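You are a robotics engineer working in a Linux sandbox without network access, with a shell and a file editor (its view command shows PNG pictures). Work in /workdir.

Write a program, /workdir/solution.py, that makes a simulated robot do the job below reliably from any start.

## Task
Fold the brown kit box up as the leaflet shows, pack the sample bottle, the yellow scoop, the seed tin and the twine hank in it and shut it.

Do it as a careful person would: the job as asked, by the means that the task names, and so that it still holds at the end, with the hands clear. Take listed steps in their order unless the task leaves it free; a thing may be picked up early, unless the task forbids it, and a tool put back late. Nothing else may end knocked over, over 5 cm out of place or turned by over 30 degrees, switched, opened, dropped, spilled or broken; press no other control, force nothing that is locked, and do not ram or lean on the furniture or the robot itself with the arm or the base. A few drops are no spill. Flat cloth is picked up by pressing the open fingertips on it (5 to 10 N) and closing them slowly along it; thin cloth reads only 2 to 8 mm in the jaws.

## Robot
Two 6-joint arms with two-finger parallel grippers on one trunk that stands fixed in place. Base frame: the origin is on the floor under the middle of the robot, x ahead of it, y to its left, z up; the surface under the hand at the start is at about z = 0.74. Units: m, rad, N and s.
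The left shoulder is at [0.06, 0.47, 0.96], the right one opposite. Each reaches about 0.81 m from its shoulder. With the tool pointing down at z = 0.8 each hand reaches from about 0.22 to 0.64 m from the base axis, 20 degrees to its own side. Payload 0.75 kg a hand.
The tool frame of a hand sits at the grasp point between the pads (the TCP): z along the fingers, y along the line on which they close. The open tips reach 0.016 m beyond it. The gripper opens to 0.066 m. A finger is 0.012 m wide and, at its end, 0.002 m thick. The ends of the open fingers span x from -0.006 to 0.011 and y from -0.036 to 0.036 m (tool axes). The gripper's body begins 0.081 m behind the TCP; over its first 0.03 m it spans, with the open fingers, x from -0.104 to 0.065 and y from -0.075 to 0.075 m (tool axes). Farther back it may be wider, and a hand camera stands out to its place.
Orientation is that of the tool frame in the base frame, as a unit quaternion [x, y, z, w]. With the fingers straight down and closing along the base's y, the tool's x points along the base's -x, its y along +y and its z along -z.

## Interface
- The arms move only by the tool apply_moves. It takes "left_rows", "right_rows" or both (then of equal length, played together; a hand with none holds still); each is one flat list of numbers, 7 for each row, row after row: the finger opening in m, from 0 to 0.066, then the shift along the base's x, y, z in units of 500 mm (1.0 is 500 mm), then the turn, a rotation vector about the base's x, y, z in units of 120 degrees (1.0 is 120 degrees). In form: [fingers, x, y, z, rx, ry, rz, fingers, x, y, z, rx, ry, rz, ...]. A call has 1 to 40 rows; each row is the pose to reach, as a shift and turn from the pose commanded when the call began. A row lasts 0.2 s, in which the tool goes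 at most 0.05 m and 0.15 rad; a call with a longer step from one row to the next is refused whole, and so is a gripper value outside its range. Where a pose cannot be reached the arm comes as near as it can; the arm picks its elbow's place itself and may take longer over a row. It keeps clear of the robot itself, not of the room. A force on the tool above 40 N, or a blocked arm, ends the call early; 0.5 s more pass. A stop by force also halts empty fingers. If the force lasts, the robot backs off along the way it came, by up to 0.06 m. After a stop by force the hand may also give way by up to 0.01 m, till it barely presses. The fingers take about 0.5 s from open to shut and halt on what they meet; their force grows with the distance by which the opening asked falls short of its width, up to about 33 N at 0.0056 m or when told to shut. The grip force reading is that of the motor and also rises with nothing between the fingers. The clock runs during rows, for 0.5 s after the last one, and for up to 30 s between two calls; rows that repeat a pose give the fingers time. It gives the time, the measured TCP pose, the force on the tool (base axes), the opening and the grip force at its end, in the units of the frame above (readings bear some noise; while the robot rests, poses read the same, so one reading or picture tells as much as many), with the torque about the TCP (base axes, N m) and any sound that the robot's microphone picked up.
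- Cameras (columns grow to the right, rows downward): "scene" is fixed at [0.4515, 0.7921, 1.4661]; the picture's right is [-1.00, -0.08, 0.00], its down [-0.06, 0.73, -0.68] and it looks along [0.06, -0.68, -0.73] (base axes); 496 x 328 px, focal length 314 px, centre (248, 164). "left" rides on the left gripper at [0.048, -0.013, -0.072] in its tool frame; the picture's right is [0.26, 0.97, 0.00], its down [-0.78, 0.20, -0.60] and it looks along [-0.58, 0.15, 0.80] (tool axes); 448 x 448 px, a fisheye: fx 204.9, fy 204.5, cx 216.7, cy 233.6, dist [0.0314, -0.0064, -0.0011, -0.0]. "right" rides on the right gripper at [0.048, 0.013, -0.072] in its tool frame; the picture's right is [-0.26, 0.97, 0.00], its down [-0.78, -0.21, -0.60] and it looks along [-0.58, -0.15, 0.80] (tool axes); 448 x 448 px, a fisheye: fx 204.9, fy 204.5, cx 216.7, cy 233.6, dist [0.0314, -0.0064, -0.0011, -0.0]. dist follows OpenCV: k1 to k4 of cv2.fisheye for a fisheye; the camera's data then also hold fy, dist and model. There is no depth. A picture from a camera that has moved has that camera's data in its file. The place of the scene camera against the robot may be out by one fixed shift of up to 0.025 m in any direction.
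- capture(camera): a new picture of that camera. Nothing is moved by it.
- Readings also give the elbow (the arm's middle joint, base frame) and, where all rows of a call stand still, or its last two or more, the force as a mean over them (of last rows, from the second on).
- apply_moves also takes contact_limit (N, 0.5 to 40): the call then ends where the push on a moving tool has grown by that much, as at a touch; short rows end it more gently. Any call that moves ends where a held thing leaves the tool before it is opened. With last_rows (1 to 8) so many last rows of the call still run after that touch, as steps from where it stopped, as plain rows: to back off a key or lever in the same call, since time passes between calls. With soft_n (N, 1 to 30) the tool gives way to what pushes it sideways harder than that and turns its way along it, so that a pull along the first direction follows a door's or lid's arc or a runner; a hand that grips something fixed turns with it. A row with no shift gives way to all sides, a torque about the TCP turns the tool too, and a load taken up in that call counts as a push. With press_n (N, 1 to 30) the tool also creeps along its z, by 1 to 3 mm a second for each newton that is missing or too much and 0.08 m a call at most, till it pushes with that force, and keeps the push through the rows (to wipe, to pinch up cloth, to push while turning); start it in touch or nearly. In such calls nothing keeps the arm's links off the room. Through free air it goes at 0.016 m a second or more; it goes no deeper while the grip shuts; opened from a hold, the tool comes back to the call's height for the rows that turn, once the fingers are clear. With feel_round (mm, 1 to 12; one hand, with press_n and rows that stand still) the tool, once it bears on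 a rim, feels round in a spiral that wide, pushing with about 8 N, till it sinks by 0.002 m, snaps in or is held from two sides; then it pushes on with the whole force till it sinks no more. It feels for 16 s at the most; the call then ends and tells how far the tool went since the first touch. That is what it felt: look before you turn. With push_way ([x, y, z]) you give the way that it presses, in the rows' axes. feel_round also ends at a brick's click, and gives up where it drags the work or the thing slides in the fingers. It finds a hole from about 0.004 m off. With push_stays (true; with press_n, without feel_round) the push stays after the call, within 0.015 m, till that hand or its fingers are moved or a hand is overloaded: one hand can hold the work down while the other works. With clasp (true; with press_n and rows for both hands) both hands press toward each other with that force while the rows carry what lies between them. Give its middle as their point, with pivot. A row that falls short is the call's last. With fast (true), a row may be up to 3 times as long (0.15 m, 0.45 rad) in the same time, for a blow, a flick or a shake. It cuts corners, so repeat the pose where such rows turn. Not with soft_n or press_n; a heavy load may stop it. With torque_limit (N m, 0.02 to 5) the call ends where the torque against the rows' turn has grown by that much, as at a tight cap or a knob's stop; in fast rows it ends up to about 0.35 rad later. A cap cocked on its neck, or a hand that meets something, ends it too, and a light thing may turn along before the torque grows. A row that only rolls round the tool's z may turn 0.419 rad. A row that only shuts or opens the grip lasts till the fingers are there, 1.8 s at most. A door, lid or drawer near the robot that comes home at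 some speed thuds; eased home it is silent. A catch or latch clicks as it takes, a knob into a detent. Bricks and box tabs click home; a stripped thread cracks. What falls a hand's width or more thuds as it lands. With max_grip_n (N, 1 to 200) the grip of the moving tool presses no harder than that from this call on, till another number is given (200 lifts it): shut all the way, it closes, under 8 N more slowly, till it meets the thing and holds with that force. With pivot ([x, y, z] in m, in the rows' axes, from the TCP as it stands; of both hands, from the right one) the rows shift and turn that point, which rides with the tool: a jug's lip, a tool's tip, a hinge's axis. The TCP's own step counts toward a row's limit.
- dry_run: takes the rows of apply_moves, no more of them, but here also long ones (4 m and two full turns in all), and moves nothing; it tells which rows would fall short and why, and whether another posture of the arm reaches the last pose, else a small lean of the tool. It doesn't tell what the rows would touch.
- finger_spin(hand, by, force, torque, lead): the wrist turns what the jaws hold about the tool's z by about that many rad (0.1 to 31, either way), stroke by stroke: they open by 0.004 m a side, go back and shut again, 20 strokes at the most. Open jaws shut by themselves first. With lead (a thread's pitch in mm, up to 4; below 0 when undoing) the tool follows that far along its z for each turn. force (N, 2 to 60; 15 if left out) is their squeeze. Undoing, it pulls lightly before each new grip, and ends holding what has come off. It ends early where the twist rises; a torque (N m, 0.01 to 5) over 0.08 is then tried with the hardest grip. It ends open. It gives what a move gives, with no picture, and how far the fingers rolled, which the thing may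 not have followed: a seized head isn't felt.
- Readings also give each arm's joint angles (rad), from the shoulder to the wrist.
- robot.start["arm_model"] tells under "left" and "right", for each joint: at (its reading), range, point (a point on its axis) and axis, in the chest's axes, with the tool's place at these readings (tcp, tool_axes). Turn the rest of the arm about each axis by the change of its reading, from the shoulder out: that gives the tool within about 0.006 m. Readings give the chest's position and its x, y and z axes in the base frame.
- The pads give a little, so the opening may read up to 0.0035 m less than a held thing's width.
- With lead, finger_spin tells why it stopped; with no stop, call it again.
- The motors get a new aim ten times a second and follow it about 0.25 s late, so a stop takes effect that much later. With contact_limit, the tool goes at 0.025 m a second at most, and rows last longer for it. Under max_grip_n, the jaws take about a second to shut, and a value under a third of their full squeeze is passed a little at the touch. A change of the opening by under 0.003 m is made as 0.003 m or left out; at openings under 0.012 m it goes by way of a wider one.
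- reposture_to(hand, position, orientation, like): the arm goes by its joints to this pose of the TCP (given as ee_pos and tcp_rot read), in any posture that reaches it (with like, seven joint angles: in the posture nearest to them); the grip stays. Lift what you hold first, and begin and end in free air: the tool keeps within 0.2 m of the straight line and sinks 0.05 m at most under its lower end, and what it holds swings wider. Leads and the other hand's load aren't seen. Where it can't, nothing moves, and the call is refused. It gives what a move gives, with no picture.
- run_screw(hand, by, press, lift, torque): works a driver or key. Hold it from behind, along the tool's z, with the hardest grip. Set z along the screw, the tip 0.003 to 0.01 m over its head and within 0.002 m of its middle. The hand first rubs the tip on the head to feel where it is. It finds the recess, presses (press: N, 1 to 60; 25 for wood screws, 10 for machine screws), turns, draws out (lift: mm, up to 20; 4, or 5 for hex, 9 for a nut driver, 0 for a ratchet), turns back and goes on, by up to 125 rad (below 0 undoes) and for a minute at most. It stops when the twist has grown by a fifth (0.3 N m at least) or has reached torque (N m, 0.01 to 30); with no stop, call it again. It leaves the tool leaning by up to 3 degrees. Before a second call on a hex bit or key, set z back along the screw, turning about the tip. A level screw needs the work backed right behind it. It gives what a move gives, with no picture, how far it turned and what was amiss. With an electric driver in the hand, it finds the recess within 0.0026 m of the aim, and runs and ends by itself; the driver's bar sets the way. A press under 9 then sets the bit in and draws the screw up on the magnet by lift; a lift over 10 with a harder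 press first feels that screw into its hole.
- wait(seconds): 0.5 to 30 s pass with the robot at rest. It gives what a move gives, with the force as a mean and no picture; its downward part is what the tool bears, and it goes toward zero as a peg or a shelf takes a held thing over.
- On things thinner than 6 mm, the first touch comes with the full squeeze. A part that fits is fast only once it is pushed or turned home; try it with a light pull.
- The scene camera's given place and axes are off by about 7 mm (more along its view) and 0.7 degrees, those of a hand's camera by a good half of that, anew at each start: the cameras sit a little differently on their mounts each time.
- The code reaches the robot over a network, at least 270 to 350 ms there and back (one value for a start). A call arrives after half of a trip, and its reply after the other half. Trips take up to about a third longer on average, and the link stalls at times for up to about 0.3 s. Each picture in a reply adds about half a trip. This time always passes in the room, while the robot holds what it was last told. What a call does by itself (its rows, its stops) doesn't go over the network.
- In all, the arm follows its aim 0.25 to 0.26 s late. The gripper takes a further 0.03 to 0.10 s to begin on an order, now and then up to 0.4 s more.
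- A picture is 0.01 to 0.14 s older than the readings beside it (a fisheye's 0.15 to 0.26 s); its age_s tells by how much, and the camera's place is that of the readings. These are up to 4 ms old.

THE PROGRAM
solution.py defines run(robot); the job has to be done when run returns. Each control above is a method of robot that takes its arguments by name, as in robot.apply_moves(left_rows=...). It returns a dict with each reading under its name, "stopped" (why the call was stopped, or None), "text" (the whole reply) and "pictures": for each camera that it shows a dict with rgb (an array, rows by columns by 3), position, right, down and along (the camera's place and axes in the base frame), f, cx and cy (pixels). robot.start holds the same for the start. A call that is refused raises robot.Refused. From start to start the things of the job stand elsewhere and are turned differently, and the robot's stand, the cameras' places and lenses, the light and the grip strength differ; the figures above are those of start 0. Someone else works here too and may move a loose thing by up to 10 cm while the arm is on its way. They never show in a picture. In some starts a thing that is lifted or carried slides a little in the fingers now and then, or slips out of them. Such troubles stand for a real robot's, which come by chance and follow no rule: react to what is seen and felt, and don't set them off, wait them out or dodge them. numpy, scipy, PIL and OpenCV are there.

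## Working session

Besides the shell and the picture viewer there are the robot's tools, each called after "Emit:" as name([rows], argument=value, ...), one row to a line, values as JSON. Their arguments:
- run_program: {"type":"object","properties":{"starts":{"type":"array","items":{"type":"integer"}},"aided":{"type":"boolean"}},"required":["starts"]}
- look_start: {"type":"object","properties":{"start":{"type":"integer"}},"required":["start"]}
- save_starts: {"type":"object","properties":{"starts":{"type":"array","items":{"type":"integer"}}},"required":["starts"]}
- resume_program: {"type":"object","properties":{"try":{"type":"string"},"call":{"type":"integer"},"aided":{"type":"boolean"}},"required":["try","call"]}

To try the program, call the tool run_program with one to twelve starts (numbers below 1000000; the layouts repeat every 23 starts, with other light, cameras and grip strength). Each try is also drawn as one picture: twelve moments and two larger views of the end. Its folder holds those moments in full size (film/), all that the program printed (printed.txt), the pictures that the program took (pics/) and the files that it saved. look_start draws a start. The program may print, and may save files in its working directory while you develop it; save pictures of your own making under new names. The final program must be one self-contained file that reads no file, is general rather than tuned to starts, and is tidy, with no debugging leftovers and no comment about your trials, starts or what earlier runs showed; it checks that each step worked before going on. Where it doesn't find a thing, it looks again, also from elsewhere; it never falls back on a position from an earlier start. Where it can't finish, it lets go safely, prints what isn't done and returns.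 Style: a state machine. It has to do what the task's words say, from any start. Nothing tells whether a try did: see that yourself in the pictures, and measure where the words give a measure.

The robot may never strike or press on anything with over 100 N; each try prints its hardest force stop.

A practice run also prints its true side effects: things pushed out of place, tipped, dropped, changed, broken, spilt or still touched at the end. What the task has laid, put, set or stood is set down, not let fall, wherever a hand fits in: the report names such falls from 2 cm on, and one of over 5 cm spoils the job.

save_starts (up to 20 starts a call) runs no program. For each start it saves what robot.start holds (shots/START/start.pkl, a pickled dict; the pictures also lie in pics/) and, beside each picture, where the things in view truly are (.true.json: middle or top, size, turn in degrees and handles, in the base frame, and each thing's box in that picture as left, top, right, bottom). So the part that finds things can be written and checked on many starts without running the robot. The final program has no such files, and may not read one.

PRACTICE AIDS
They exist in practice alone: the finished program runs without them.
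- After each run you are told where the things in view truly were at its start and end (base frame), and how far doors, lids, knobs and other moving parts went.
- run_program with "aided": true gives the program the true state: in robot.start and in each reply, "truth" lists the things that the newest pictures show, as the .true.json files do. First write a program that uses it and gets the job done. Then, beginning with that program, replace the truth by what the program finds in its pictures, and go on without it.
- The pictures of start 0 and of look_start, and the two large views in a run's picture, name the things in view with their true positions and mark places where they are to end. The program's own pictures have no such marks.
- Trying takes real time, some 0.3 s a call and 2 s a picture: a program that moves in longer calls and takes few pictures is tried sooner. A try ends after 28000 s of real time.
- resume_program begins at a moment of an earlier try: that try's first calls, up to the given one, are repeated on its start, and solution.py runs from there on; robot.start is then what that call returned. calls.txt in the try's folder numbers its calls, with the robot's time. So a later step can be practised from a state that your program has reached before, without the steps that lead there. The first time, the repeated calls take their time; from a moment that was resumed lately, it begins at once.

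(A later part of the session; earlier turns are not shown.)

```bash
cd /workdir && ls && cat mk.sh && wc src/*.py && cat src/a_core.py
```

```text
__pycache__
dev
fk
kin0.py
last.sh
mk.sh
o.sh
pics
runs
sheet.py
shots
solution.py
src
start0
t.py
t2.py
tl.py
tl2.py
v
cd /workdir; cat src/[a-g]_*.py src/z_dev.py "$@" > solution.py
  383  2099 16958 src/a_core.py
  412  2900 23211 src/b_model.py
  244  1515 12305 src/c_cell.py
  470  3063 24077 src/d_fold.py
    9    28   257 src/f_goods.py
  119   430  4393 src/g_job.py
   78   331  5052 src/z_dev.py
 1715 10366 86253 total
"""Folds the kit box as its leaflet shows, packs the four goods in it and shuts the lid.

The left hand folds while the right one holds the card down. Both hand cameras follow a jointed model of the box, and
every state of the job looks at its result before it hands over to the next.
Lengths are in mm and forces in N; creases, tilts and yaws are in degrees, joints in rad.
"""
import math
import re
from collections import Counter, namedtuple

import cv2
import numpy as np
from scipy.ndimage import gaussian_filter, map_coordinates
from scipy.optimize import least_squares
from scipy.spatial.transform import Rotation

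TABLE = 740.0
UP = np.array([0.0, 0.0, 1.0])
DOWNWARD = np.diag([-1.0, 1.0, -1.0])
TIPS = np.array([4.7, 0.0, 16.0])  # midway between the fingertips, in the tool's axes
OPEN = 66.0
FULL_GRIP = 200


class Trouble(Exception):
    """A step could not be carried through: the hands are freed, and it is taken up again."""


class Stopped(Trouble):
    """The robot ended a move early."""


class Lost(Trouble):
    """The picture does not agree with the model of the box."""


# ------------------------------------------------------------------------------------------------ geometry
def sin(degrees):
    return math.sin(math.radians(degrees))


def cos(degrees):
    return math.cos(math.radians(degrees))


def heading(degrees):
    return np.array([cos(degrees), sin(degrees)])


def bearing(v):
    return math.degrees(math.atan2(v[1], v[0]))


def wrap(degrees):
    return (degrees + 180) % 360 - 180


def spin(degrees):
    return np.exp(1j * np.radians(degrees))


def unit(v):
    return v / np.maximum(np.linalg.norm(v, axis=-1, keepdims=True), 1e-12)


def cross(a, b):
    return np.array([a[1] * b[2] - a[2] * b[1], a[2] * b[0] - a[0] * b[2], a[0] * b[1] - a[1] * b[0]])


def about_y(a):
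    c, s = math.cos(a), math.sin(a)
    return np.array([[c, 0, s], [0, 1, 0], [-s, 0, c]])


def about_z(a):
    c, s = math.cos(a), math.sin(a)
    return np.array([[c, -s, 0], [s, c, 0], [0, 0, 1]])


def turned(vector):
    return cv2.Rodrigues(np.asarray(vector, float))[0]


def turn_between(R0, R1):
    return Rotation.from_matrix(R1 @ R0.T).as_rotvec()


def tool_axes(x, z):
    return np.array([x, cross(z, x), z]).T


# ------------------------------------------------------------------------------------------------ the arms
Aim = namedtuple('Aim', 'p R grip rows load', defaults=(None, None, None, 1, None))
Aim.__doc__ = """A pose of the TCP to reach in at least so many rows, with the opening and the wrench to exert there."""
HOLD = Aim(rows=2)


def aim_at(point, R, on=TIPS, grip=None, rows=1, push=(0, 0, 0), through=None):
    """Brings the tool's point `on` to `point`; the push acts through that point, or through another of the tool."""
    lever = R @ (on if through is None else through)
    return Aim(point - R @ on, R, grip, rows, np.r_[push, cross(lever, push)])


class Arm:
    """Kinematics of one arm, and a model of its soft, sticking joints by which commands are corrected."""
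    LOW = np.array([-3.054, -1.815, 0.035, -3.054, -1.832, -3.054])
    HIGH = np.array([3.054, 1.2217, 3.106, 3.054, 2.199, 3.054])
    STIFFNESS = np.array([105, 127, 225, 45, 88, 10]) * 1e3
    FRICTION = np.array([0.25, 2.32, 1.6, 0.09, 0.32, 0.03]) * 1e3
    PLAY = np.array([2.8, 18.6, 7, 2.7, 3.7, 3]) / 1e3
    ELBOW, FOREARM, HAND = np.array([59.6, 0, 300]), 300, 199.7

    def __init__(self, rig, name):
        self.rig, self.name = rig, name
        self.side = 1 if name == 'right' else -1
        self.shoulder = np.array([60, -470.0 * self.side, 960])
        self.shift, self.twist = np.zeros(3), np.eye(3)  # where the hand truly is against its readings
        self.offset = np.zeros(6)  # what the joints miss their aim by
        self.still = np.zeros(6)
        self.resync(self.gap)

    def forward(self, q):
        upper = about_z(self.side * q[0]) @ about_y(q[1])
        fore = upper @ about_y(q[2])
        R = fore @ about_z(self.side * q[3]) @ about_y(q[4]) @ about_z(self.side * q[5])
        return self.shoulder + upper @ self.ELBOW + fore[:, 2] * self.FOREARM + R[:, 2] * self.HAND, R

    def inverse(self, p, R, near=None):
        wrist = p - self.HAND * R[:, 2] - self.shoulder
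        pan, r = math.atan2(wrist[1], wrist[0]), math.hypot(wrist[0], wrist[1])
        span, upper = math.hypot(r, wrist[2]), math.hypot(*self.ELBOW)
        c = (upper ** 2 + span ** 2 - self.FOREARM ** 2) / (2 * upper * span)
        if abs(c) > 1:
            return None
        lift = math.atan2(r, wrist[2]) - math.acos(c)
        pitch = math.atan2(r - upper * math.sin(lift), wrist[2] - upper * math.cos(lift))
        lift -= math.atan2(self.ELBOW[0], self.ELBOW[2])
        M = (about_z(pan) @ about_y(pitch)).T @ R
        q = np.array([self.side * pan, lift, pitch - lift, self.side * math.atan2(M[1, 2], M[0, 2]),
                      math.acos(min(1, max(-1, M[2, 2]))), self.side * math.atan2(M[2, 1], -M[2, 0])])
        if near is None:
            return q
        flipped = q * [1, 1, 1, 1, -1, 1] + [0, 0, 0, math.pi, 0, math.pi]
        return min((near + (c - near + math.pi) % math.tau - math.pi for c in (q, flipped)),
                   key=lambda c: abs(c - near).sum())

    def jacobian(self, q):
        upper = about_z(self.side * q[0]) @ about_y(q[1])
        fore = upper @ about_y(q[2])
        wrist = fore @ about_z(self.side * q[3])
        z = (wrist @ about_y(q[4]))[:, 2]
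        hand = z * self.HAND
        from_elbow = hand + fore[:, 2] * self.FOREARM
        whole = from_elbow + upper @ self.ELBOW
        axes = np.array([UP * self.side, upper[:, 1], upper[:, 1], self.side * fore[:, 2], wrist[:, 1], self.side * z])
        return np.r_[np.cross(axes, [whole, whole, from_elbow, hand, hand, hand]).T, axes.T]

    def sag(self, q):
        upper, fore = math.sin(q[1]), math.sin(q[1] + q[2])
        return -1.4 * self.jacobian(q)[2] / self.STIFFNESS + [0, 0.017 * upper + 0.0133 * fore, 0.004 * fore, 0, 0, 0]

    @staticmethod
    def torque_bias(q):
        upper, fore = math.sin(q[1]), math.sin(q[1] + q[2])
        return np.array([0, -660 * upper - 550 * fore, -290 * fore, 0, 0, 0])

    def joints_for(self, aim, near=None):
        return self.inverse(aim.p - self.shift, self.twist.T @ aim.R, near)

    def margin(self, aims):
        """How far, in rad, the arm keeps from its limits and from a straight wrist or elbow along these aims."""
        q, least = None, 9
        for aim in aims:
            q = self.joints_for(aim, q)
            if q is None:
                return -9
            least = min(least, (self.HIGH - q).min(), (q - self.LOW).min(), q[4] - 0.22, q[2] - 0.45)
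        return least

    def easiest(self, choices, path):
        """The choice whose path the arm can follow with the least turning."""
        def effort(choice):
            q = self.joints_for(path(choice)[0])
            return abs(q - self.q).max() + 0.7 * abs(q[5])
        choices = [choice for choice in choices if self.margin(path(choice)) > 0.05]
        if not choices:
            raise Trouble(f'out of the {self.name} hand\'s reach')
        return min(choices, key=effort)

    def reading(self, name):
        return np.array(self.rig.reply[f'{self.name}_{name}'], float)

    @property
    def gap(self):
        return float(self.reading('gripper_width')) * 1000

    @property
    def squeeze(self):
        return float(self.reading('grasp_force'))

    def read_pose(self):
        return self.reading('ee_pos') * 1000, self.forward(self.reading('joint angles')[[0, 1, 3, 4, 5, 6]])[1]

    def read_joints(self):
        return self.inverse(*self.read_pose(), self.reading('joint angles')[[0, 1, 3, 4, 5, 6]])

    def pose(self):
        p, R = self.read_pose()
        return p + self.shift, self.twist @ R

    def fingertips(self):
        p, R = self.pose()
        return [p + R @ (TIPS + [0, sign * self.gap / 2, 0]) for sign in (-1, 1)]

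    def force(self):
        """The force on the tool, less the friction that the joints are known to show."""
        q = self.read_joints()
        friction = np.linalg.solve(self.jacobian(q).T, self.FRICTION * self.sliding + self.torque_bias(q))
        return self.reading('contact_force') + friction[:3]

    def correct(self, shift, twist):
        """Takes a new estimate of the hand's error; the hand stays where it is."""
        self.aim = self.aim._replace(p=self.aim.p + shift - self.shift, R=twist @ self.twist.T @ self.aim.R)
        self.shift, self.twist = shift, twist

    def resync(self, grip):
        """Works out the standing command from the readings, as is needed after a stop."""
        q, force = self.read_joints(), self.reading('contact_force')
        moment = self.reading('moment') * 1000 - cross(self.HAND * self.forward(q)[1][:, 2], force)
        torque = self.jacobian(q).T @ np.r_[force, moment] + self.torque_bias(q)
        self.command = self.forward(q - self.sag(q) - torque / self.STIFFNESS)
        self.q, self.aim = q, Aim(*self.pose(), grip, 1, np.zeros(6))
        self.sliding, self.unsure = np.zeros(6), True

    def steps(self, aims, speed, turn):
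        """Cuts a path into one aim for each row."""
        last, rows = self.aim, []
        for aim in aims:
            p, R = last.p if aim.p is None else aim.p, last.R if aim.R is None else aim.R
            grip = last.grip if aim.grip is None else min(max(aim.grip, 0), OPEN)
            load = aim.load if aim.load is not None else last.load * (aim.p is None)
            swing = turn_between(last.R, R)
            count = math.ceil(max(np.linalg.norm(p - last.p) / speed, np.linalg.norm(swing) / turn, aim.rows) - 1e-6)
            for f in np.arange(1, count + 1) / count:
                rows.append(Aim(last.p + (p - last.p) * f, turned(swing * f) @ last.R,
                                last.grip + (grip - last.grip) * f, 1, last.load + (load - last.load) * f))
            last = rows[-1]
        return rows

    def solve(self, steps):
        q, path = self.q, []
        for step in steps:
            q = self.joints_for(step, q)
            if q is None or (q > self.HIGH).any() or (q < self.LOW).any() or abs(q[4]) < 0.18:
                raise Trouble(f'out of the {self.name} hand\'s reach')
            path.append(q)
        return path

    def commands(self, steps, path):
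        """The poses to command so that the joints, with their sag, friction and load, come to rest on the path."""
        out = []
        for step, q in zip(steps, path):
            self.still = np.where(abs(q - self.q) < 0.0005, self.still + 1, 0)
            self.sliding = np.clip(self.sliding + (q - self.q) / 0.002, -1, 1)
            if np.linalg.norm(step.load[:3]) > 1:
                self.sliding = np.where(self.still > 1, self.sliding * 0.3, self.sliding)
            self.q, self.aim = q, step
            lead = self.PLAY * self.sliding + self.jacobian(q).T @ step.load / self.STIFFNESS
            out.append((*self.forward(q - self.offset - self.sag(q) + lead), step.grip))
        return out

    def go(self, *aims, **options):
        self.rig.move({self: aims}, **options)

    def reposture(self, aim):
        """Goes to a pose by the joints, after which the standing command is known exactly."""
        q = self.joints_for(aim)
        if q is None:
            raise Trouble(f'out of the {self.name} hand\'s reach')
        p, R = self.forward(q - self.sag(q))
        self.rig.call('reposture_to', hand=self.name, position=(p / 1000).tolist(),
                      orientation=Rotation.from_matrix(R).as_quat().tolist(), like=np.insert(q, 2, 0).tolist())
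        self.command, self.q, self.aim = (p, R), q, Aim(aim.p, aim.R, self.aim.grip, 1, np.zeros(6))
        self.sliding, self.offset, self.unsure = np.zeros(6), np.zeros(6), False

    def travel(self, aim, height):
        """Rises to the height, swings over by the joints and comes down on the aim."""
        height = max(height, aim.p[2], self.aim.p[2])
        start, end = Aim(np.r_[self.aim.p[:2], height], self.aim.R), Aim(np.r_[aim.p[:2], height], aim.R, aim.grip)
        q0, q1 = self.joints_for(start, self.q), self.joints_for(end)
        if q0 is None or q1 is None:
            raise Trouble(f'out of the {self.name} hand\'s reach')
        way = [start]
        if self.unsure:
            self.go(start, speed=45)
            self.reposture(end)
            way, q0 = [], q1
        for q in np.linspace(q0, q1, max(1, int(abs(q1 - q0).max() / 0.3)) + 1)[1:]:
            p, R = self.forward(q)
            way.append(Aim(np.r_[(p + self.shift)[:2], height], self.twist @ R, aim.grip))
        self.go(*way, Aim(aim.p, aim.R, aim.grip), HOLD, speed=45, turn=0.14)
        self.offset += 0.35 * (self.read_joints() - self.q) - 0.15 * self.offset


class Rig:
    """The robot: plays paths on one arm or both, and keeps the last reply."""

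    def __init__(self, robot):
        self.robot, self.reply = robot, robot.start
        self.left, self.right = Arm(self, 'left'), Arm(self, 'right')
        self.pin = None  # the aim with which the right hand holds the card down
        self.clicks = 0

    def call(self, tool, **arguments):
        try:
            self.reply = getattr(self.robot, tool)(**arguments)
        except self.robot.Refused as refusal:
            for arm in (self.left, self.right):
                arm.resync(arm.aim.grip)
            raise Trouble(f'refused: {refusal}') from None
        self.clicks += sum(line.count('click') for line in self.reply['text'].splitlines() if 'heard' in line)

    @staticmethod
    def within_limits(starts, commands):
        """Adds rows wherever one of the arms would have to take too long a step."""
        rows = {arm: [] for arm in commands}
        for ends in zip(*commands.values()):
            moves = [(a[0], a[1], b[0] - a[0], turn_between(a[1], b[1]), b[2]) for a, b in zip(starts, ends)]
            count = math.ceil(max(max(np.linalg.norm(m[2]) / 48, np.linalg.norm(m[3]) / 0.145, 1) for m in moves))
            for arm, (p, R, shift, swing, grip) in zip(rows, moves):
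                rows[arm] += [(p + shift * f, turned(swing * f) @ R, grip) for f in np.arange(1, count + 1) / count]
            starts = ends
        return rows

    def send(self, rows, options):
        """Plays as many of the rows as one call takes, and tells how many those were."""
        count = min(40, len(next(iter(rows.values()))))
        flat = {}
        for arm, own in rows.items():
            p0, R0 = arm.command
            flat[arm] = np.array([np.r_[grip / 1000, (p - p0) / 500, turn_between(R0, R) / math.radians(120)]
                                  for p, R, grip in own[:count]])
            count = min([count, *np.flatnonzero(np.linalg.norm(flat[arm][:, 4:], axis=1) > 1.24)])
            flat[arm][:, 0] = flat[arm][:, 0].clip(0, OPEN / 1000)
        self.call('apply_moves', **{f'{arm.name}_rows': flat[arm][:count].ravel().tolist() for arm in rows}, **options)
        for arm, own in rows.items():
            arm.command = own[count - 1][:2]
        return count

    def move(self, paths, speed=24, turn=0.11, grip_n=None):
        """Plays a path of aims on each arm given; speed and turn are the most for one row."""
        steps = {arm: arm.steps(aims, speed, turn) for arm, aims in paths.items()}
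        longest = max(map(len, steps.values()))
        steps = {arm: own + own[-1:] * (longest - len(own)) for arm, own in steps.items()}
        joints = {arm: arm.solve(own) for arm, own in steps.items()}
        rows = {arm: arm.commands(own, joints[arm]) for arm, own in steps.items()}
        options = {} if grip_n is None else {'max_grip_n': float(grip_n)}
        while len(next(iter(rows.values()))):
            rows = self.within_limits([arm.command for arm in rows], rows)
            done = self.send(rows, options)
            if self.reply['stopped']:
                row = re.search(r'stopped in row (\d+)', self.reply['text'])
                slipped = row and 'held thing' in self.reply['text']
                for arm, own in rows.items():
                    planned = arm.q, arm.aim
                    arm.resync(arm.gap)
                    if slipped:
                        arm.q, arm.aim = planned
                if not slipped:
                    self.press_again(paths)
                    raise Stopped(str(self.reply['stopped']))
                done = max(1, min(int(row.group(1)), len(own) - 1))
            rows = {arm: own[done:] for arm, own in rows.items()}

    def press_again(self, moved):
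        """A stop also takes the push off the hand that stood still."""
        pin, self.pin = self.pin, None
        for arm in (self.left, self.right):
            if arm not in moved:
                arm.resync(arm.aim.grip)
        if pin and self.right not in moved:
            self.right.go(pin._replace(rows=3), HOLD)
            self.pin = pin
```

```bash
cd /workdir && cat src/b_model.py
```

```text
# ------------------------------------------------------------------------------------------------ pictures
def sample(image, pixels, order=1, outside=0):
    return map_coordinates(image, [pixels[..., 1], pixels[..., 0]], order=order, cval=outside)


class View:
    """A picture of a hand's fisheye camera, with the pose that the hand read."""

    def __init__(self, arm, picture):
        self.arm, self.lens, self.rgb = arm, picture, picture['rgb']
        self.p, self.R = arm.read_pose()
        self.lever = np.array(picture['position']) * 1000 - self.p
        self.axes = np.array([picture['right'], picture['down'], picture['along']]).T
        smooth = cv2.GaussianBlur(self.rgb.astype(np.float32), (0, 0), 0.7)
        self.warm = np.log((smooth[..., 0] + 25) / (smooth[..., 2] + 25))
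        self.light = np.log(smooth.sum(2) + 60)
        total = self.rgb.sum(2)
        dark = (total < np.clip(0.45 * np.percentile(total, 75), 130, 230)) & (self.warm < 0.42)
        self.hidden = cv2.dilate(cv2.morphologyEx(np.uint8(dark), cv2.MORPH_OPEN, np.ones((8, 8))), np.ones((6, 6)))

    def project(self, points, camera):
        local = (points - camera[0]) @ camera[1]
        off = np.hypot(local[..., 0], local[..., 1])
        angle, k, lens = np.arctan2(off, local[..., 2]), self.lens['dist'], self.lens
        scale = angle * np.polyval([*k[::-1], 1], angle * angle) / np.maximum(off, 1e-9)
        return local[..., :2] * scale[..., None] * [lens['f'], lens['fy']] + [lens['cx'], lens['cy']]

    def normals(self, points, along, outward, camera):
        """Where points of edges show, and the edges' outward normals in the picture."""
        pixels = self.project(points, camera)
        normals = unit(self.project(points + along * 0.5, camera) - pixels)[:, ::-1] * [1, -1]
        facing = (normals * (self.project(points + outward * 0.5, camera) - pixels)).sum(1)
        return pixels, normals * np.sign(facing)[:, None]

    def mount_error(self):
        """How far the camera sits off its given place, in the tool's axes, from where the open fingertips show."""
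        fingers = np.array([[[1.4, -59.8, 16], [9.8, -33, 16], [-0.4, -33, 16], [-36.4, -46.1, 16]],
                            [[1.7, 68.9, 16], [9.8, 33, 16], [-0.4, 33, 16], [-32.1, 53.8, 16]]])
        edges = []
        for c in fingers * [1, -self.arm.side, 1]:
            c[:, 1] -= np.sign(c[1, 1]) * (OPEN - self.arm.gap) / 2
            for a, b, places in ((c[1], c[0], np.arange(1.5, 12)), (c[1], c[2], np.arange(2, 8.5, 0.6)),
                                 (c[2], c[3], np.arange(2, 14, 1.2))):
                along = unit(b - a)
                out = cross(along, UP) * np.sign(cross(along, UP) @ (a - c.mean(0)))
                edges += [(a + along * t, along, out) for t in places]
        points, along, out = np.array(edges).transpose(1, 0, 2)
        camera = self.R.T @ self.lever, self.R.T @ self.axes
        normals = self.normals(points, along, out, camera)[1]
        total = self.rgb.astype(float).sum(2)
        light, total = gaussian_filter(np.log(total + 30), 0.6), gaussian_filter(total, 0.5)
        grid = np.arange(-9, 9.1)
        errors = np.stack(np.meshgrid(grid, grid, grid * 1.6), -1).reshape(-1, 3) @ camera[1].T
        pixels = self.project(points - errors[:, None], camera)
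        contrast = sum((sample(light, pixels + d * normals) - sample(light, pixels - d * normals)).clip(-0.5, 0.7)
                       for d in (1, 2.5))
        error, across = errors[contrast.mean(1).argmax()], np.arange(-3, 3.01, 0.25)
        for _ in range(3):
            pixels = self.project(points - error, camera)
            profile = sample(total, pixels[:, None] + normals[:, None] * across[:, None])
            rise = np.gradient(profile, axis=1).clip(0) ** 2 + 1e-9
            seen = pixels + normals * (rise @ across / rise.sum(1))[:, None]
            error = least_squares(lambda e: ((self.project(points - e, camera) - seen) * normals).sum(1), error,
                                  loss='cauchy', f_scale=0.5).x
        return error


# ------------------------------------------------------------------------------------------------ the box
# Drawn flat about the middle of its base: x toward its right side, y toward the lid.
Panel = namedtuple('Panel', 'parent hinge out corners')
THICK = 3.0
AGAINST_TABLE, AGAINST_CARD, SLOT, FLUTES = range(4)  # the kinds of edge that show in a picture


def blank_panels():
    def even(half):
        return half + [(-x, y) for x, y in half[::-1]]

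    panels = {
        'base': Panel(None, (0, 0), (1, 0), even([(101.5, -66.5), (101.5, 66.5)])),
        'front': Panel('base', (0, -66.5), (0, -1), even([(102.8, -109.5), (102.8, -66.5)])),
        'top': Panel('front', (0, -109.5), (0, -1), even([(98.6, -116.5), (99, -109.5)])),
        'inner': Panel('top', (0, -116.5), (0, -1), even([(96.5, -156), (98.6, -116.5)])),
        'back': Panel('base', (0, 66.5), (0, 1), even([(102.5, 66.5), (102.5, 109.7)])),
        'lid': Panel('back', (0, 109.7), (0, 1), even([(96.6, 109.7), (96.6, 232.5)])),
        'flap': Panel('lid', (0, 232.5), (0, 1), even([(90, 232.5), (79.5, 267.5)]))}
    for sign, hand in ((1, 'right'), (-1, 'left')):
        for name, parent, hinge, out, corners in (
                ('side', 'base', (101.5, 0), (1, 0), [(101.5, -63.3), (145, -63.3), (145, 63.3), (101.5, 63.3)]),
                ('front ear', f'{hand} side', (123, -63.3), (0, -1),
                 [(104.5, -117), (133, -117), (143, -98), (143, -63.3), (104.5, -63.3)]),
                ('back ear', f'{hand} side', (123, 63.3), (0, 1),
                 [(104.5, 63.3), (143, 63.3), (143, 95), (133, 112), (104.5, 112)]),
                ('wing', 'lid', (96.6, 185), (1, 0),
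                 [(96.6, 113), (103, 116), (115, 128), (130.8, 155), (130.8, 214), (96.6, 226.5)])):
            panels[f'{hand} {name}'] = Panel(parent, (sign * hinge[0], hinge[1]), (sign * out[0], out[1]),
                                             [(sign * x, y) for x, y in corners][::sign])
    return panels


PANELS = blank_panels()
NUMBER = {name: k for k, name in enumerate(PANELS)}


def carried_by(name):
    """The numbers of a panel and of all that hang on it."""
    return [NUMBER[name]] + [k for child, panel in PANELS.items() if panel.parent == name for k in carried_by(child)]


def blank_outline():
    """Each panel's bounding planes, points along its edges, and points on its face; a point is a row of panel
    number, place, direction of the edge and kind."""
    planes, edges, faces = [], [], []
    for k, (name, panel) in enumerate(PANELS.items()):
        corners, bounds = np.array(panel.corners, float), [(0, 0, 1, THICK), (0, 0, -1, 0)]
        for a, b in zip(corners, np.roll(corners, -1, 0)):
            length, d = np.linalg.norm(b - a), unit(b - a)
            bounds.append((d[1], -d[0], 0, d[1] * a[0] - d[0] * a[1]))
            fluted = abs(d[1]) > 0.85 and abs(a[0]) > (110 if ' ' in name else 102)
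            for t in np.linspace(0, length, max(2, round(length / 4.5)) * 2 + 1)[1::2]:
                x, y = a + d * t
                on_tab = name == 'inner' and y < -155.9 and 36 < abs(x) < 76
                if 1.5 < t < length - 1.5 and (not on_tab or 42 < abs(x) < 70):
                    edges += [(k, x, y - 2.5 * on_tab, z, *d, 0, AGAINST_TABLE) for z in (0, THICK)]
                    edges += [(k, x, y, THICK / 2, *d, 0, FLUTES)] * int(fluted)
            for t in np.arange(9, length, 18):
                faces.append((k, *(a + d * t + np.array([-d[1], d[0]]) * (3 if name == 'top' else 7)), THICK))
        planes.append(np.array(bounds, float))
    edges += [(0, sign * x, -59.35, THICK / 2, 1, 0, 0, SLOT) for sign in (1, -1) for x in np.arange(40, 72, 3.5)]
    return planes, np.array(edges), np.array(faces)


PLANES, EDGES, FACES = blank_outline()


class Shape:
    """The blank with its creases bent to given angles."""

    def __init__(self, angles):
        frames = {None: (np.eye(3), np.zeros(3))}
        for (name, panel), angle in zip(PANELS.items(), angles):
            (R, t), hinge = frames[panel.parent], np.array([*panel.hinge, THICK / 2])
            bend = turned(np.array([panel.out[1], -panel.out[0], 0]) * math.radians(angle))
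            frames[name] = R @ bend, t + R @ (hinge - bend @ hinge)
        self.R, self.t = (np.array([frames[name][i] for name in PANELS]) for i in (0, 1))

    def directions(self, rows, vectors):
        return np.einsum('nij,nj->ni', self.R[rows[:, 0].astype(int)], vectors)

    def points(self, rows):
        return self.directions(rows, rows[:, 1:4]) + self.t[rows[:, 0].astype(int)]

    def cast(self, origin, rays):
        """How far each ray goes till it meets a panel, and which panel that is."""
        reach, met = np.full(len(rays), np.inf), np.full(len(rays), -1)
        for k, planes in enumerate(PLANES):
            normals = planes[:, :3] @ self.R[k].T
            slope = normals @ rays.T
            slope[abs(slope) < 1e-9] = 1e-9
            t = (planes[:, 3] + normals @ (self.t[k] - origin))[:, None] / slope
            enter = np.where(slope < 0, t, -np.inf).max(0)
            hit = (enter < np.where(slope > 0, t, np.inf).min(0)) & (enter > 0) & (enter < reach)
            reach[hit], met[hit] = enter[hit], k
        return reach, met


class Box:
    """A Kalman filter on the edges that the hand cameras see. Its state holds the box's place, tilt and yaw, the angle
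    of each crease, and each hand's error of place and turn."""
    CREASES = slice(6, 6 + len(PANELS))
    HANDS = {'left': slice(CREASES.stop, CREASES.stop + 6), 'right': slice(CREASES.stop + 6, CREASES.stop + 12)}

    def __init__(self):
        self.x = np.r_[440, 260, TABLE, np.zeros(15 + len(PANELS))]
        self.P = np.diag(np.r_[15, 15, 0.2, 0.1, 0.1, 5, np.zeros(len(PANELS)), [5, 5, 5, 3, 3, 3] * 2] ** 2)
        self.doubts = {}  # creases that have been worked since the last look, with the angles they may now have
        self.seen_from = {}

    def __getitem__(self, name):
        return self.x[6 + NUMBER[name]]

    @property
    def centre(self):
        return complex(*self.x[:2])

    @property
    def yaw(self):
        return self.x[5]

    def direction(self, v):
        return about_z(math.radians(self.yaw)) @ np.r_[v, 0][:3]

    def world(self, point):
        return np.r_[self.x[:2], TABLE] + self.direction(point)

    def local(self, point):
        return about_z(-math.radians(self.yaw)) @ (point - np.r_[self.x[:2], TABLE])

    def rim(self):
        """Points all round the panels, in the box's own axes."""
        return Shape(self.x[self.CREASES]).points(EDGES[::10])

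    def assume(self, index, value, spread):
        self.x[index], self.P[index, :], self.P[:, index] = value, 0, 0
        self.P[index, index] = np.square(spread)

    def loosen(self, index, spread):
        index = np.arange(len(self.x))[index]
        self.P[index, index] += np.square(spread)

    def doubt(self, name, low, high):
        """A crease may now lie anywhere in this range; for the inner wall, its own and the wall top's together."""
        angles = np.arange(low, high + 2, 3.5)
        if name != 'inner':
            self.doubts[name] = [{name: a} for a in angles]
            return
        top, inner = self['top'], self['inner']
        self.doubts[name] = [{'top': top + part * (a - top - inner), 'inner': inner + (1 - part) * (a - top - inner)}
                             for a in angles for part in (0, 1)]

    def moved(self, centre, yaw, spread):
        self.x[[0, 1, 5]] = centre.real, centre.imag, yaw
        self.loosen([0, 1, 5], [spread, spread, spread / 2])

    def hand_error(self, arm, x):
        error = x[self.HANDS[arm.name]]
        return error[:3].copy(), turned(np.radians(error[3:]))

    def eye(self, view, x):
        """The camera's place and axes in the base frame."""
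        shift, twist = self.hand_error(view.arm, x)
        return view.p + shift + twist @ view.lever, twist @ view.axes

    def camera(self, view, x):
        """The camera's place and axes in the box's frame."""
        R = turned(np.radians([x[3], x[4], 0])) @ about_z(math.radians(x[5]))
        place, axes = self.eye(view, x)
        return R.T @ (place - x[:3]), R.T @ axes

    def edges(self, view, x):
        """The points of the outline that should show: their rows, pixels, normals and what lies behind them."""
        shape, camera = Shape(x[self.CREASES]), self.camera(view, x)
        points = shape.points(EDGES)
        clear = sample(view.hidden, view.project(points, camera), 0, 1) == 0
        rows, points = EDGES[clear], points[clear]
        ray, along = points - camera[0], shape.directions(rows, rows[:, 4:7])
        distance, side = np.linalg.norm(ray, axis=1), unit(np.cross(ray, along))
        reach, met = (a.reshape(2, -1) for a in shape.cast(camera[0], unit(np.r_[ray - side * 0.4, ray + side * 0.4])))
        near, far, flip = reach.min(0), reach.max(0), reach[0] > reach[1]
        side[flip] *= -1
        seen = (np.where(flip, met[1], met[0]) == rows[:, 0]) & (abs(near - distance) < 3)
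        beyond = shape.cast(camera[0], unit(ray + side * (1 + distance[:, None] * 0.022)))[0]
        facing = -(shape.directions(rows, np.cross(rows[:, 4:7], UP)) * ray).sum(1) / distance
        kind = np.select([(rows[:, 7] == SLOT) & (near > distance - 5),
                          (rows[:, 7] == FLUTES) & seen & (facing > np.maximum(0.4, distance / 210)), rows[:, 7] > 0,
                          seen & np.isinf(far) & np.isinf(beyond), seen & np.isfinite(far) & (far > distance + 7)],
                         [SLOT, FLUTES, -1, AGAINST_TABLE, AGAINST_CARD], -1)
        ok = (kind >= 0) & (ray @ camera[1][:, 2] > 0.3 * distance) & (abs((ray * along).sum(1)) < 0.97 * distance)
        return rows[ok], *view.normals(points[ok], along[ok], side[ok], camera), kind[ok]

    @staticmethod
    def response(view, pixels, normals, kind, reach):
        """How much each place along the normals looks like the edge sought, from 0 to 1."""
        across = np.arange(-reach - 3, reach + 3.01, 0.5)
        line, along = pixels[:, None] + normals[:, None] * across[:, None], normals[:, None, ::-1] * [1, -1]
        warm, light = (sum(sample(image, line + along * d) for d in (-1.5, 0, 1.5)) / 3
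                       for image in (view.warm, view.light))
        dark_line = np.minimum(light[:, :-12], light[:, 12:]) - light[:, 6:-6]
        strength = np.choose(kind[:, None], [(warm[:, 4:-8] - warm[:, 8:-4]) / 0.12,
                                             abs(light[:, 4:-8] - light[:, 8:-4]) / 0.2, dark_line / 0.25, 0]).clip(0)
        cut = kind == FLUTES
        run = np.array([sample(view.light, line[cut] + along[cut] * d) for d in np.arange(-6, 6.1, 1.5)])
        ripple = abs(run[:-2] + run[2:] - 2 * run[1:-1]).mean(0)
        strength[cut] = (gaussian_filter(ripple, (0, 3))[:, 6:-6] - 0.015).clip(0) / 0.05
        return across[6:-6], np.where(sample(view.hidden, line[:, 6:-6], 0, 1) > 0, 0, strength / (1 + strength))

    def evidence(self, views, x, reach):
        """Grows with each edge that shows where this state puts it, and falls with each that does not."""
        total = 0
        for view in views:
            _, pixels, normals, kind = self.edges(view, x)
            if len(kind):
                found = self.response(view, pixels, normals, kind, reach)[1].max(1).clip(0, 0.55)
                total += (found - np.choose(kind, [0.28, 0.2, 0.2, 0.2])).sum()
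        return total

    def matches(self, view, x, reach, skip):
        rows, pixels, normals, kind = self.edges(view, x)
        across, strength = self.response(view, pixels, normals, kind, reach)
        j = (strength * (1 - 0.3 * (across / reach) ** 2))[:, 1:-1].argmax(1) + 1
        before, best, after = (strength[np.arange(len(j)), j + d] for d in (-1, 0, 1))
        fine = np.clip(0.5 * (before - after) / np.minimum(before - 2 * best + after, -1e-9), -1, 1)
        weight = np.choose(kind, [1, 0.5, 1, 0.6]) * np.minimum(1, best * 2) * (best > 0.2) * ~np.isin(rows[:, 0], skip)
        return rows, pixels + normals * (across[j] + 0.5 * fine)[:, None], normals, weight, kind

    def update(self, views, reaches, skip=(), start=None):
        """Pulls the model's edges onto the pictures'; tells how many points fit, and what share of the sure ones."""
        x, prior = (self.x if start is None else start).copy(), np.linalg.inv(self.P + 1e-6 * np.eye(len(self.x)))
        for reach in reaches:
            found = [self.matches(view, x, reach, skip) for view in views]

            def misses(state):
                shape = Shape(state[self.CREASES])
                return np.concatenate([((view.project(shape.points(rows), self.camera(view, state)) - seen)
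                                        * normals).sum(1) for view, (rows, seen, normals, *_) in zip(views, found)])

            miss, step = misses(x), np.zeros(len(x))
            J = np.array([(misses(x + d * 0.01) - miss) / 0.01 for d in np.eye(len(x))]).T
            weight, kind = (np.concatenate([own[i] for own in found]) for i in (3, 4))
            for scale in np.repeat(np.maximum([reach / 2, reach / 4, reach / 7], [0.8, 0.6, 0.5]), 3):
                w = weight / (1 + ((miss + J @ step) / scale) ** 2) / max(scale, 1) ** 2
                information = prior + J.T @ (J * w[:, None])
                step = np.linalg.solve(information, prior @ (self.x - x) - J.T @ (w * miss))
            x += step
        self.x, self.P = x, np.linalg.inv(information)
        fits, sure = (abs(miss + J @ step) < 1.2) & (weight > 0), kind != AGAINST_CARD
        return int(fits.sum()), (fits[sure].sum() + 3) / (sure.sum() + 5)

    def places_like(self, view, reach, turn, step):
        """The few places and yaws, within reach and turn of the present one, where the box best covers card colour."""
        inside = Shape(self.x[self.CREASES]).points(FACES)
        plan = np.zeros((140, 140), np.uint8)
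        for k, panel in enumerate(PANELS.values()):
            corners = Shape(self.x[self.CREASES]).points(np.array([(k, *c, 0) for c in panel.corners]))
            cv2.fillConvexPoly(plan, np.int32(np.round(corners[:, :2] / 5 + 70)), 1)
        ring = np.argwhere(cv2.dilate(plan, np.ones((7, 7))) > cv2.dilate(plan, np.ones((3, 3))))[::7, ::-1]
        points = np.r_[inside, np.c_[(ring - 70) * 5, np.zeros(len(ring))]]
        vote = np.r_[np.ones(len(inside)), -np.ones(len(ring))]
        warm = view.warm[view.hidden == 0]
        card = np.clip((view.warm - np.clip(np.percentile(warm, 3), -0.2, 0.3) - 0.3) / 0.12, -1, 1) * (view.hidden == 0)
        grid = np.arange(-reach, reach + 1, step)
        centres, scores = (self.centre + grid + 1j * grid[:, None]).ravel(), []
        yaws = self.yaw + np.arange(-turn, turn + 0.1, step / 2.5)
        for yaw in yaws:
            flat = centres[:, None] + spin(yaw) * (points[:, 0] + 1j * points[:, 1])
            world = np.stack([flat.real, flat.imag, np.broadcast_to(points[:, 2] + TABLE, flat.shape)], -1)
            scores.append(sample(card, view.project(world, self.eye(view, self.x)), 0) @ vote)
        scores, best = np.array(scores), []
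        for _ in range(3):
            i, j = np.unravel_index(scores.argmax(), scores.shape)
            best.append((centres[j], yaws[i]))
            scores[np.ix_(abs(wrap(yaws - yaws[i])) < step * 2, abs(centres - centres[j]) < step * 4)] = -np.inf
        return best

    def likely(self, views, choices, count):
        """The states in which the best few, unlike choices for some creases are taken."""
        states = np.tile(self.x, (len(choices), 1))
        for state, choice in zip(states, choices):
            state[[6 + NUMBER[name] for name in choice]] = list(choice.values())
        scores = [self.evidence(views, state, 3) - 0.01 * abs(state - self.x).sum() for state in states]
        best = []
        for state in states[np.argsort(scores)[::-1]]:
            if all(abs(state - other).max() > 8 for other in best):
                best.append(state)
        return best[:count]

    def fit(self, views):
        """Fits the panels that were left alone, then tries the doubted creases through their ranges and fits all."""
        if not self.doubts:
            quality = self.update(views, (14, 9, 6, 4, 2.5, 2))
            return [(self.evidence(views, self.x, 1.5), *quality, self.x, self.P)]
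        first, *others = self.doubts.values()
        doubted = {name: value for choices in self.doubts.values() for name, value in choices[len(choices) // 2].items()}
        for name, value in doubted.items():
            self.assume(6 + NUMBER[name], value, 8)
        x, P, results = self.x.copy(), self.P.copy(), []
        self.update(views, (14, 8, 4), [k for name in doubted for k in carried_by(name)])
        for self.x in self.likely(views, first, 3):
            for choices in others:
                self.x = self.likely(views, choices, 1)[0]
            start, self.P = self.x, P
            self.x = np.r_[x[:6], start[self.CREASES], x[self.CREASES.stop:]]
            quality = self.update(views, (7, 5, 4, 3, 2.5, 2), start=start)
            results.append((self.evidence(views, self.x, 1.5), *quality, self.x, self.P))
        return results

    def drift(self, views, rocking):
        """What may have changed unnoticed since the last look; the hands' errors are known to stay small."""
        self.loosen([0, 1, 5], [2, 2, 1])
        self.assume([2, 3, 4], [TABLE, 0, 0], [4, 3, 3] if rocking else [0.3, 0.2, 0.2])
        self.loosen(self.CREASES, np.r_[0, np.where(abs(self.x[self.CREASES][1:]) > 3, 2, 0.3)])
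        for view in views:
            p, R = self.seen_from.get(view.arm, (view.p, view.R))
            far = np.linalg.norm(view.p - p) / 50 + np.linalg.norm(turn_between(R, view.R)) / 0.3
            self.loosen(self.HANDS[view.arm.name], np.repeat([1, 0.5], 3) * min(0.5 + far, 3))
            self.seen_from[view.arm] = view.p, view.R
            for i, spread in zip(self.HANDS[view.arm.name].start + np.array([0, 1, 5]), (15, 15, 8)):
                gain = self.P[:, i] / (self.P[i, i] + spread ** 2)
                self.x, self.P = self.x - gain * self.x[i], self.P - np.outer(gain, self.P[i])

    def observe(self, views, search, rocking=False):
        """Brings the state up to date. Where the edges don't fit, the box is looked for within the search's reach."""
        self.drift(views, rocking)
        x, P, results = self.x, self.P, []

        def attempt(place):
            self.x, self.P = x.copy(), P.copy()
            if place:
                self.moved(*place, 5)
            results.extend(self.fit(views))
            results.sort(key=lambda result: -result[0])
            self.x, self.P = x, P
            return results[0][1] >= 25 and results[0][2] > 0.7

        if not attempt(None):
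            any(attempt(place) for place in self.places_like(views[0], *search))
        _, count, share, x, P = results[0]
        if count < 12 or share < 0.5:
            raise Lost('the box does not show where it should')
        self.x, self.P, self.doubts = x, P, {}
```

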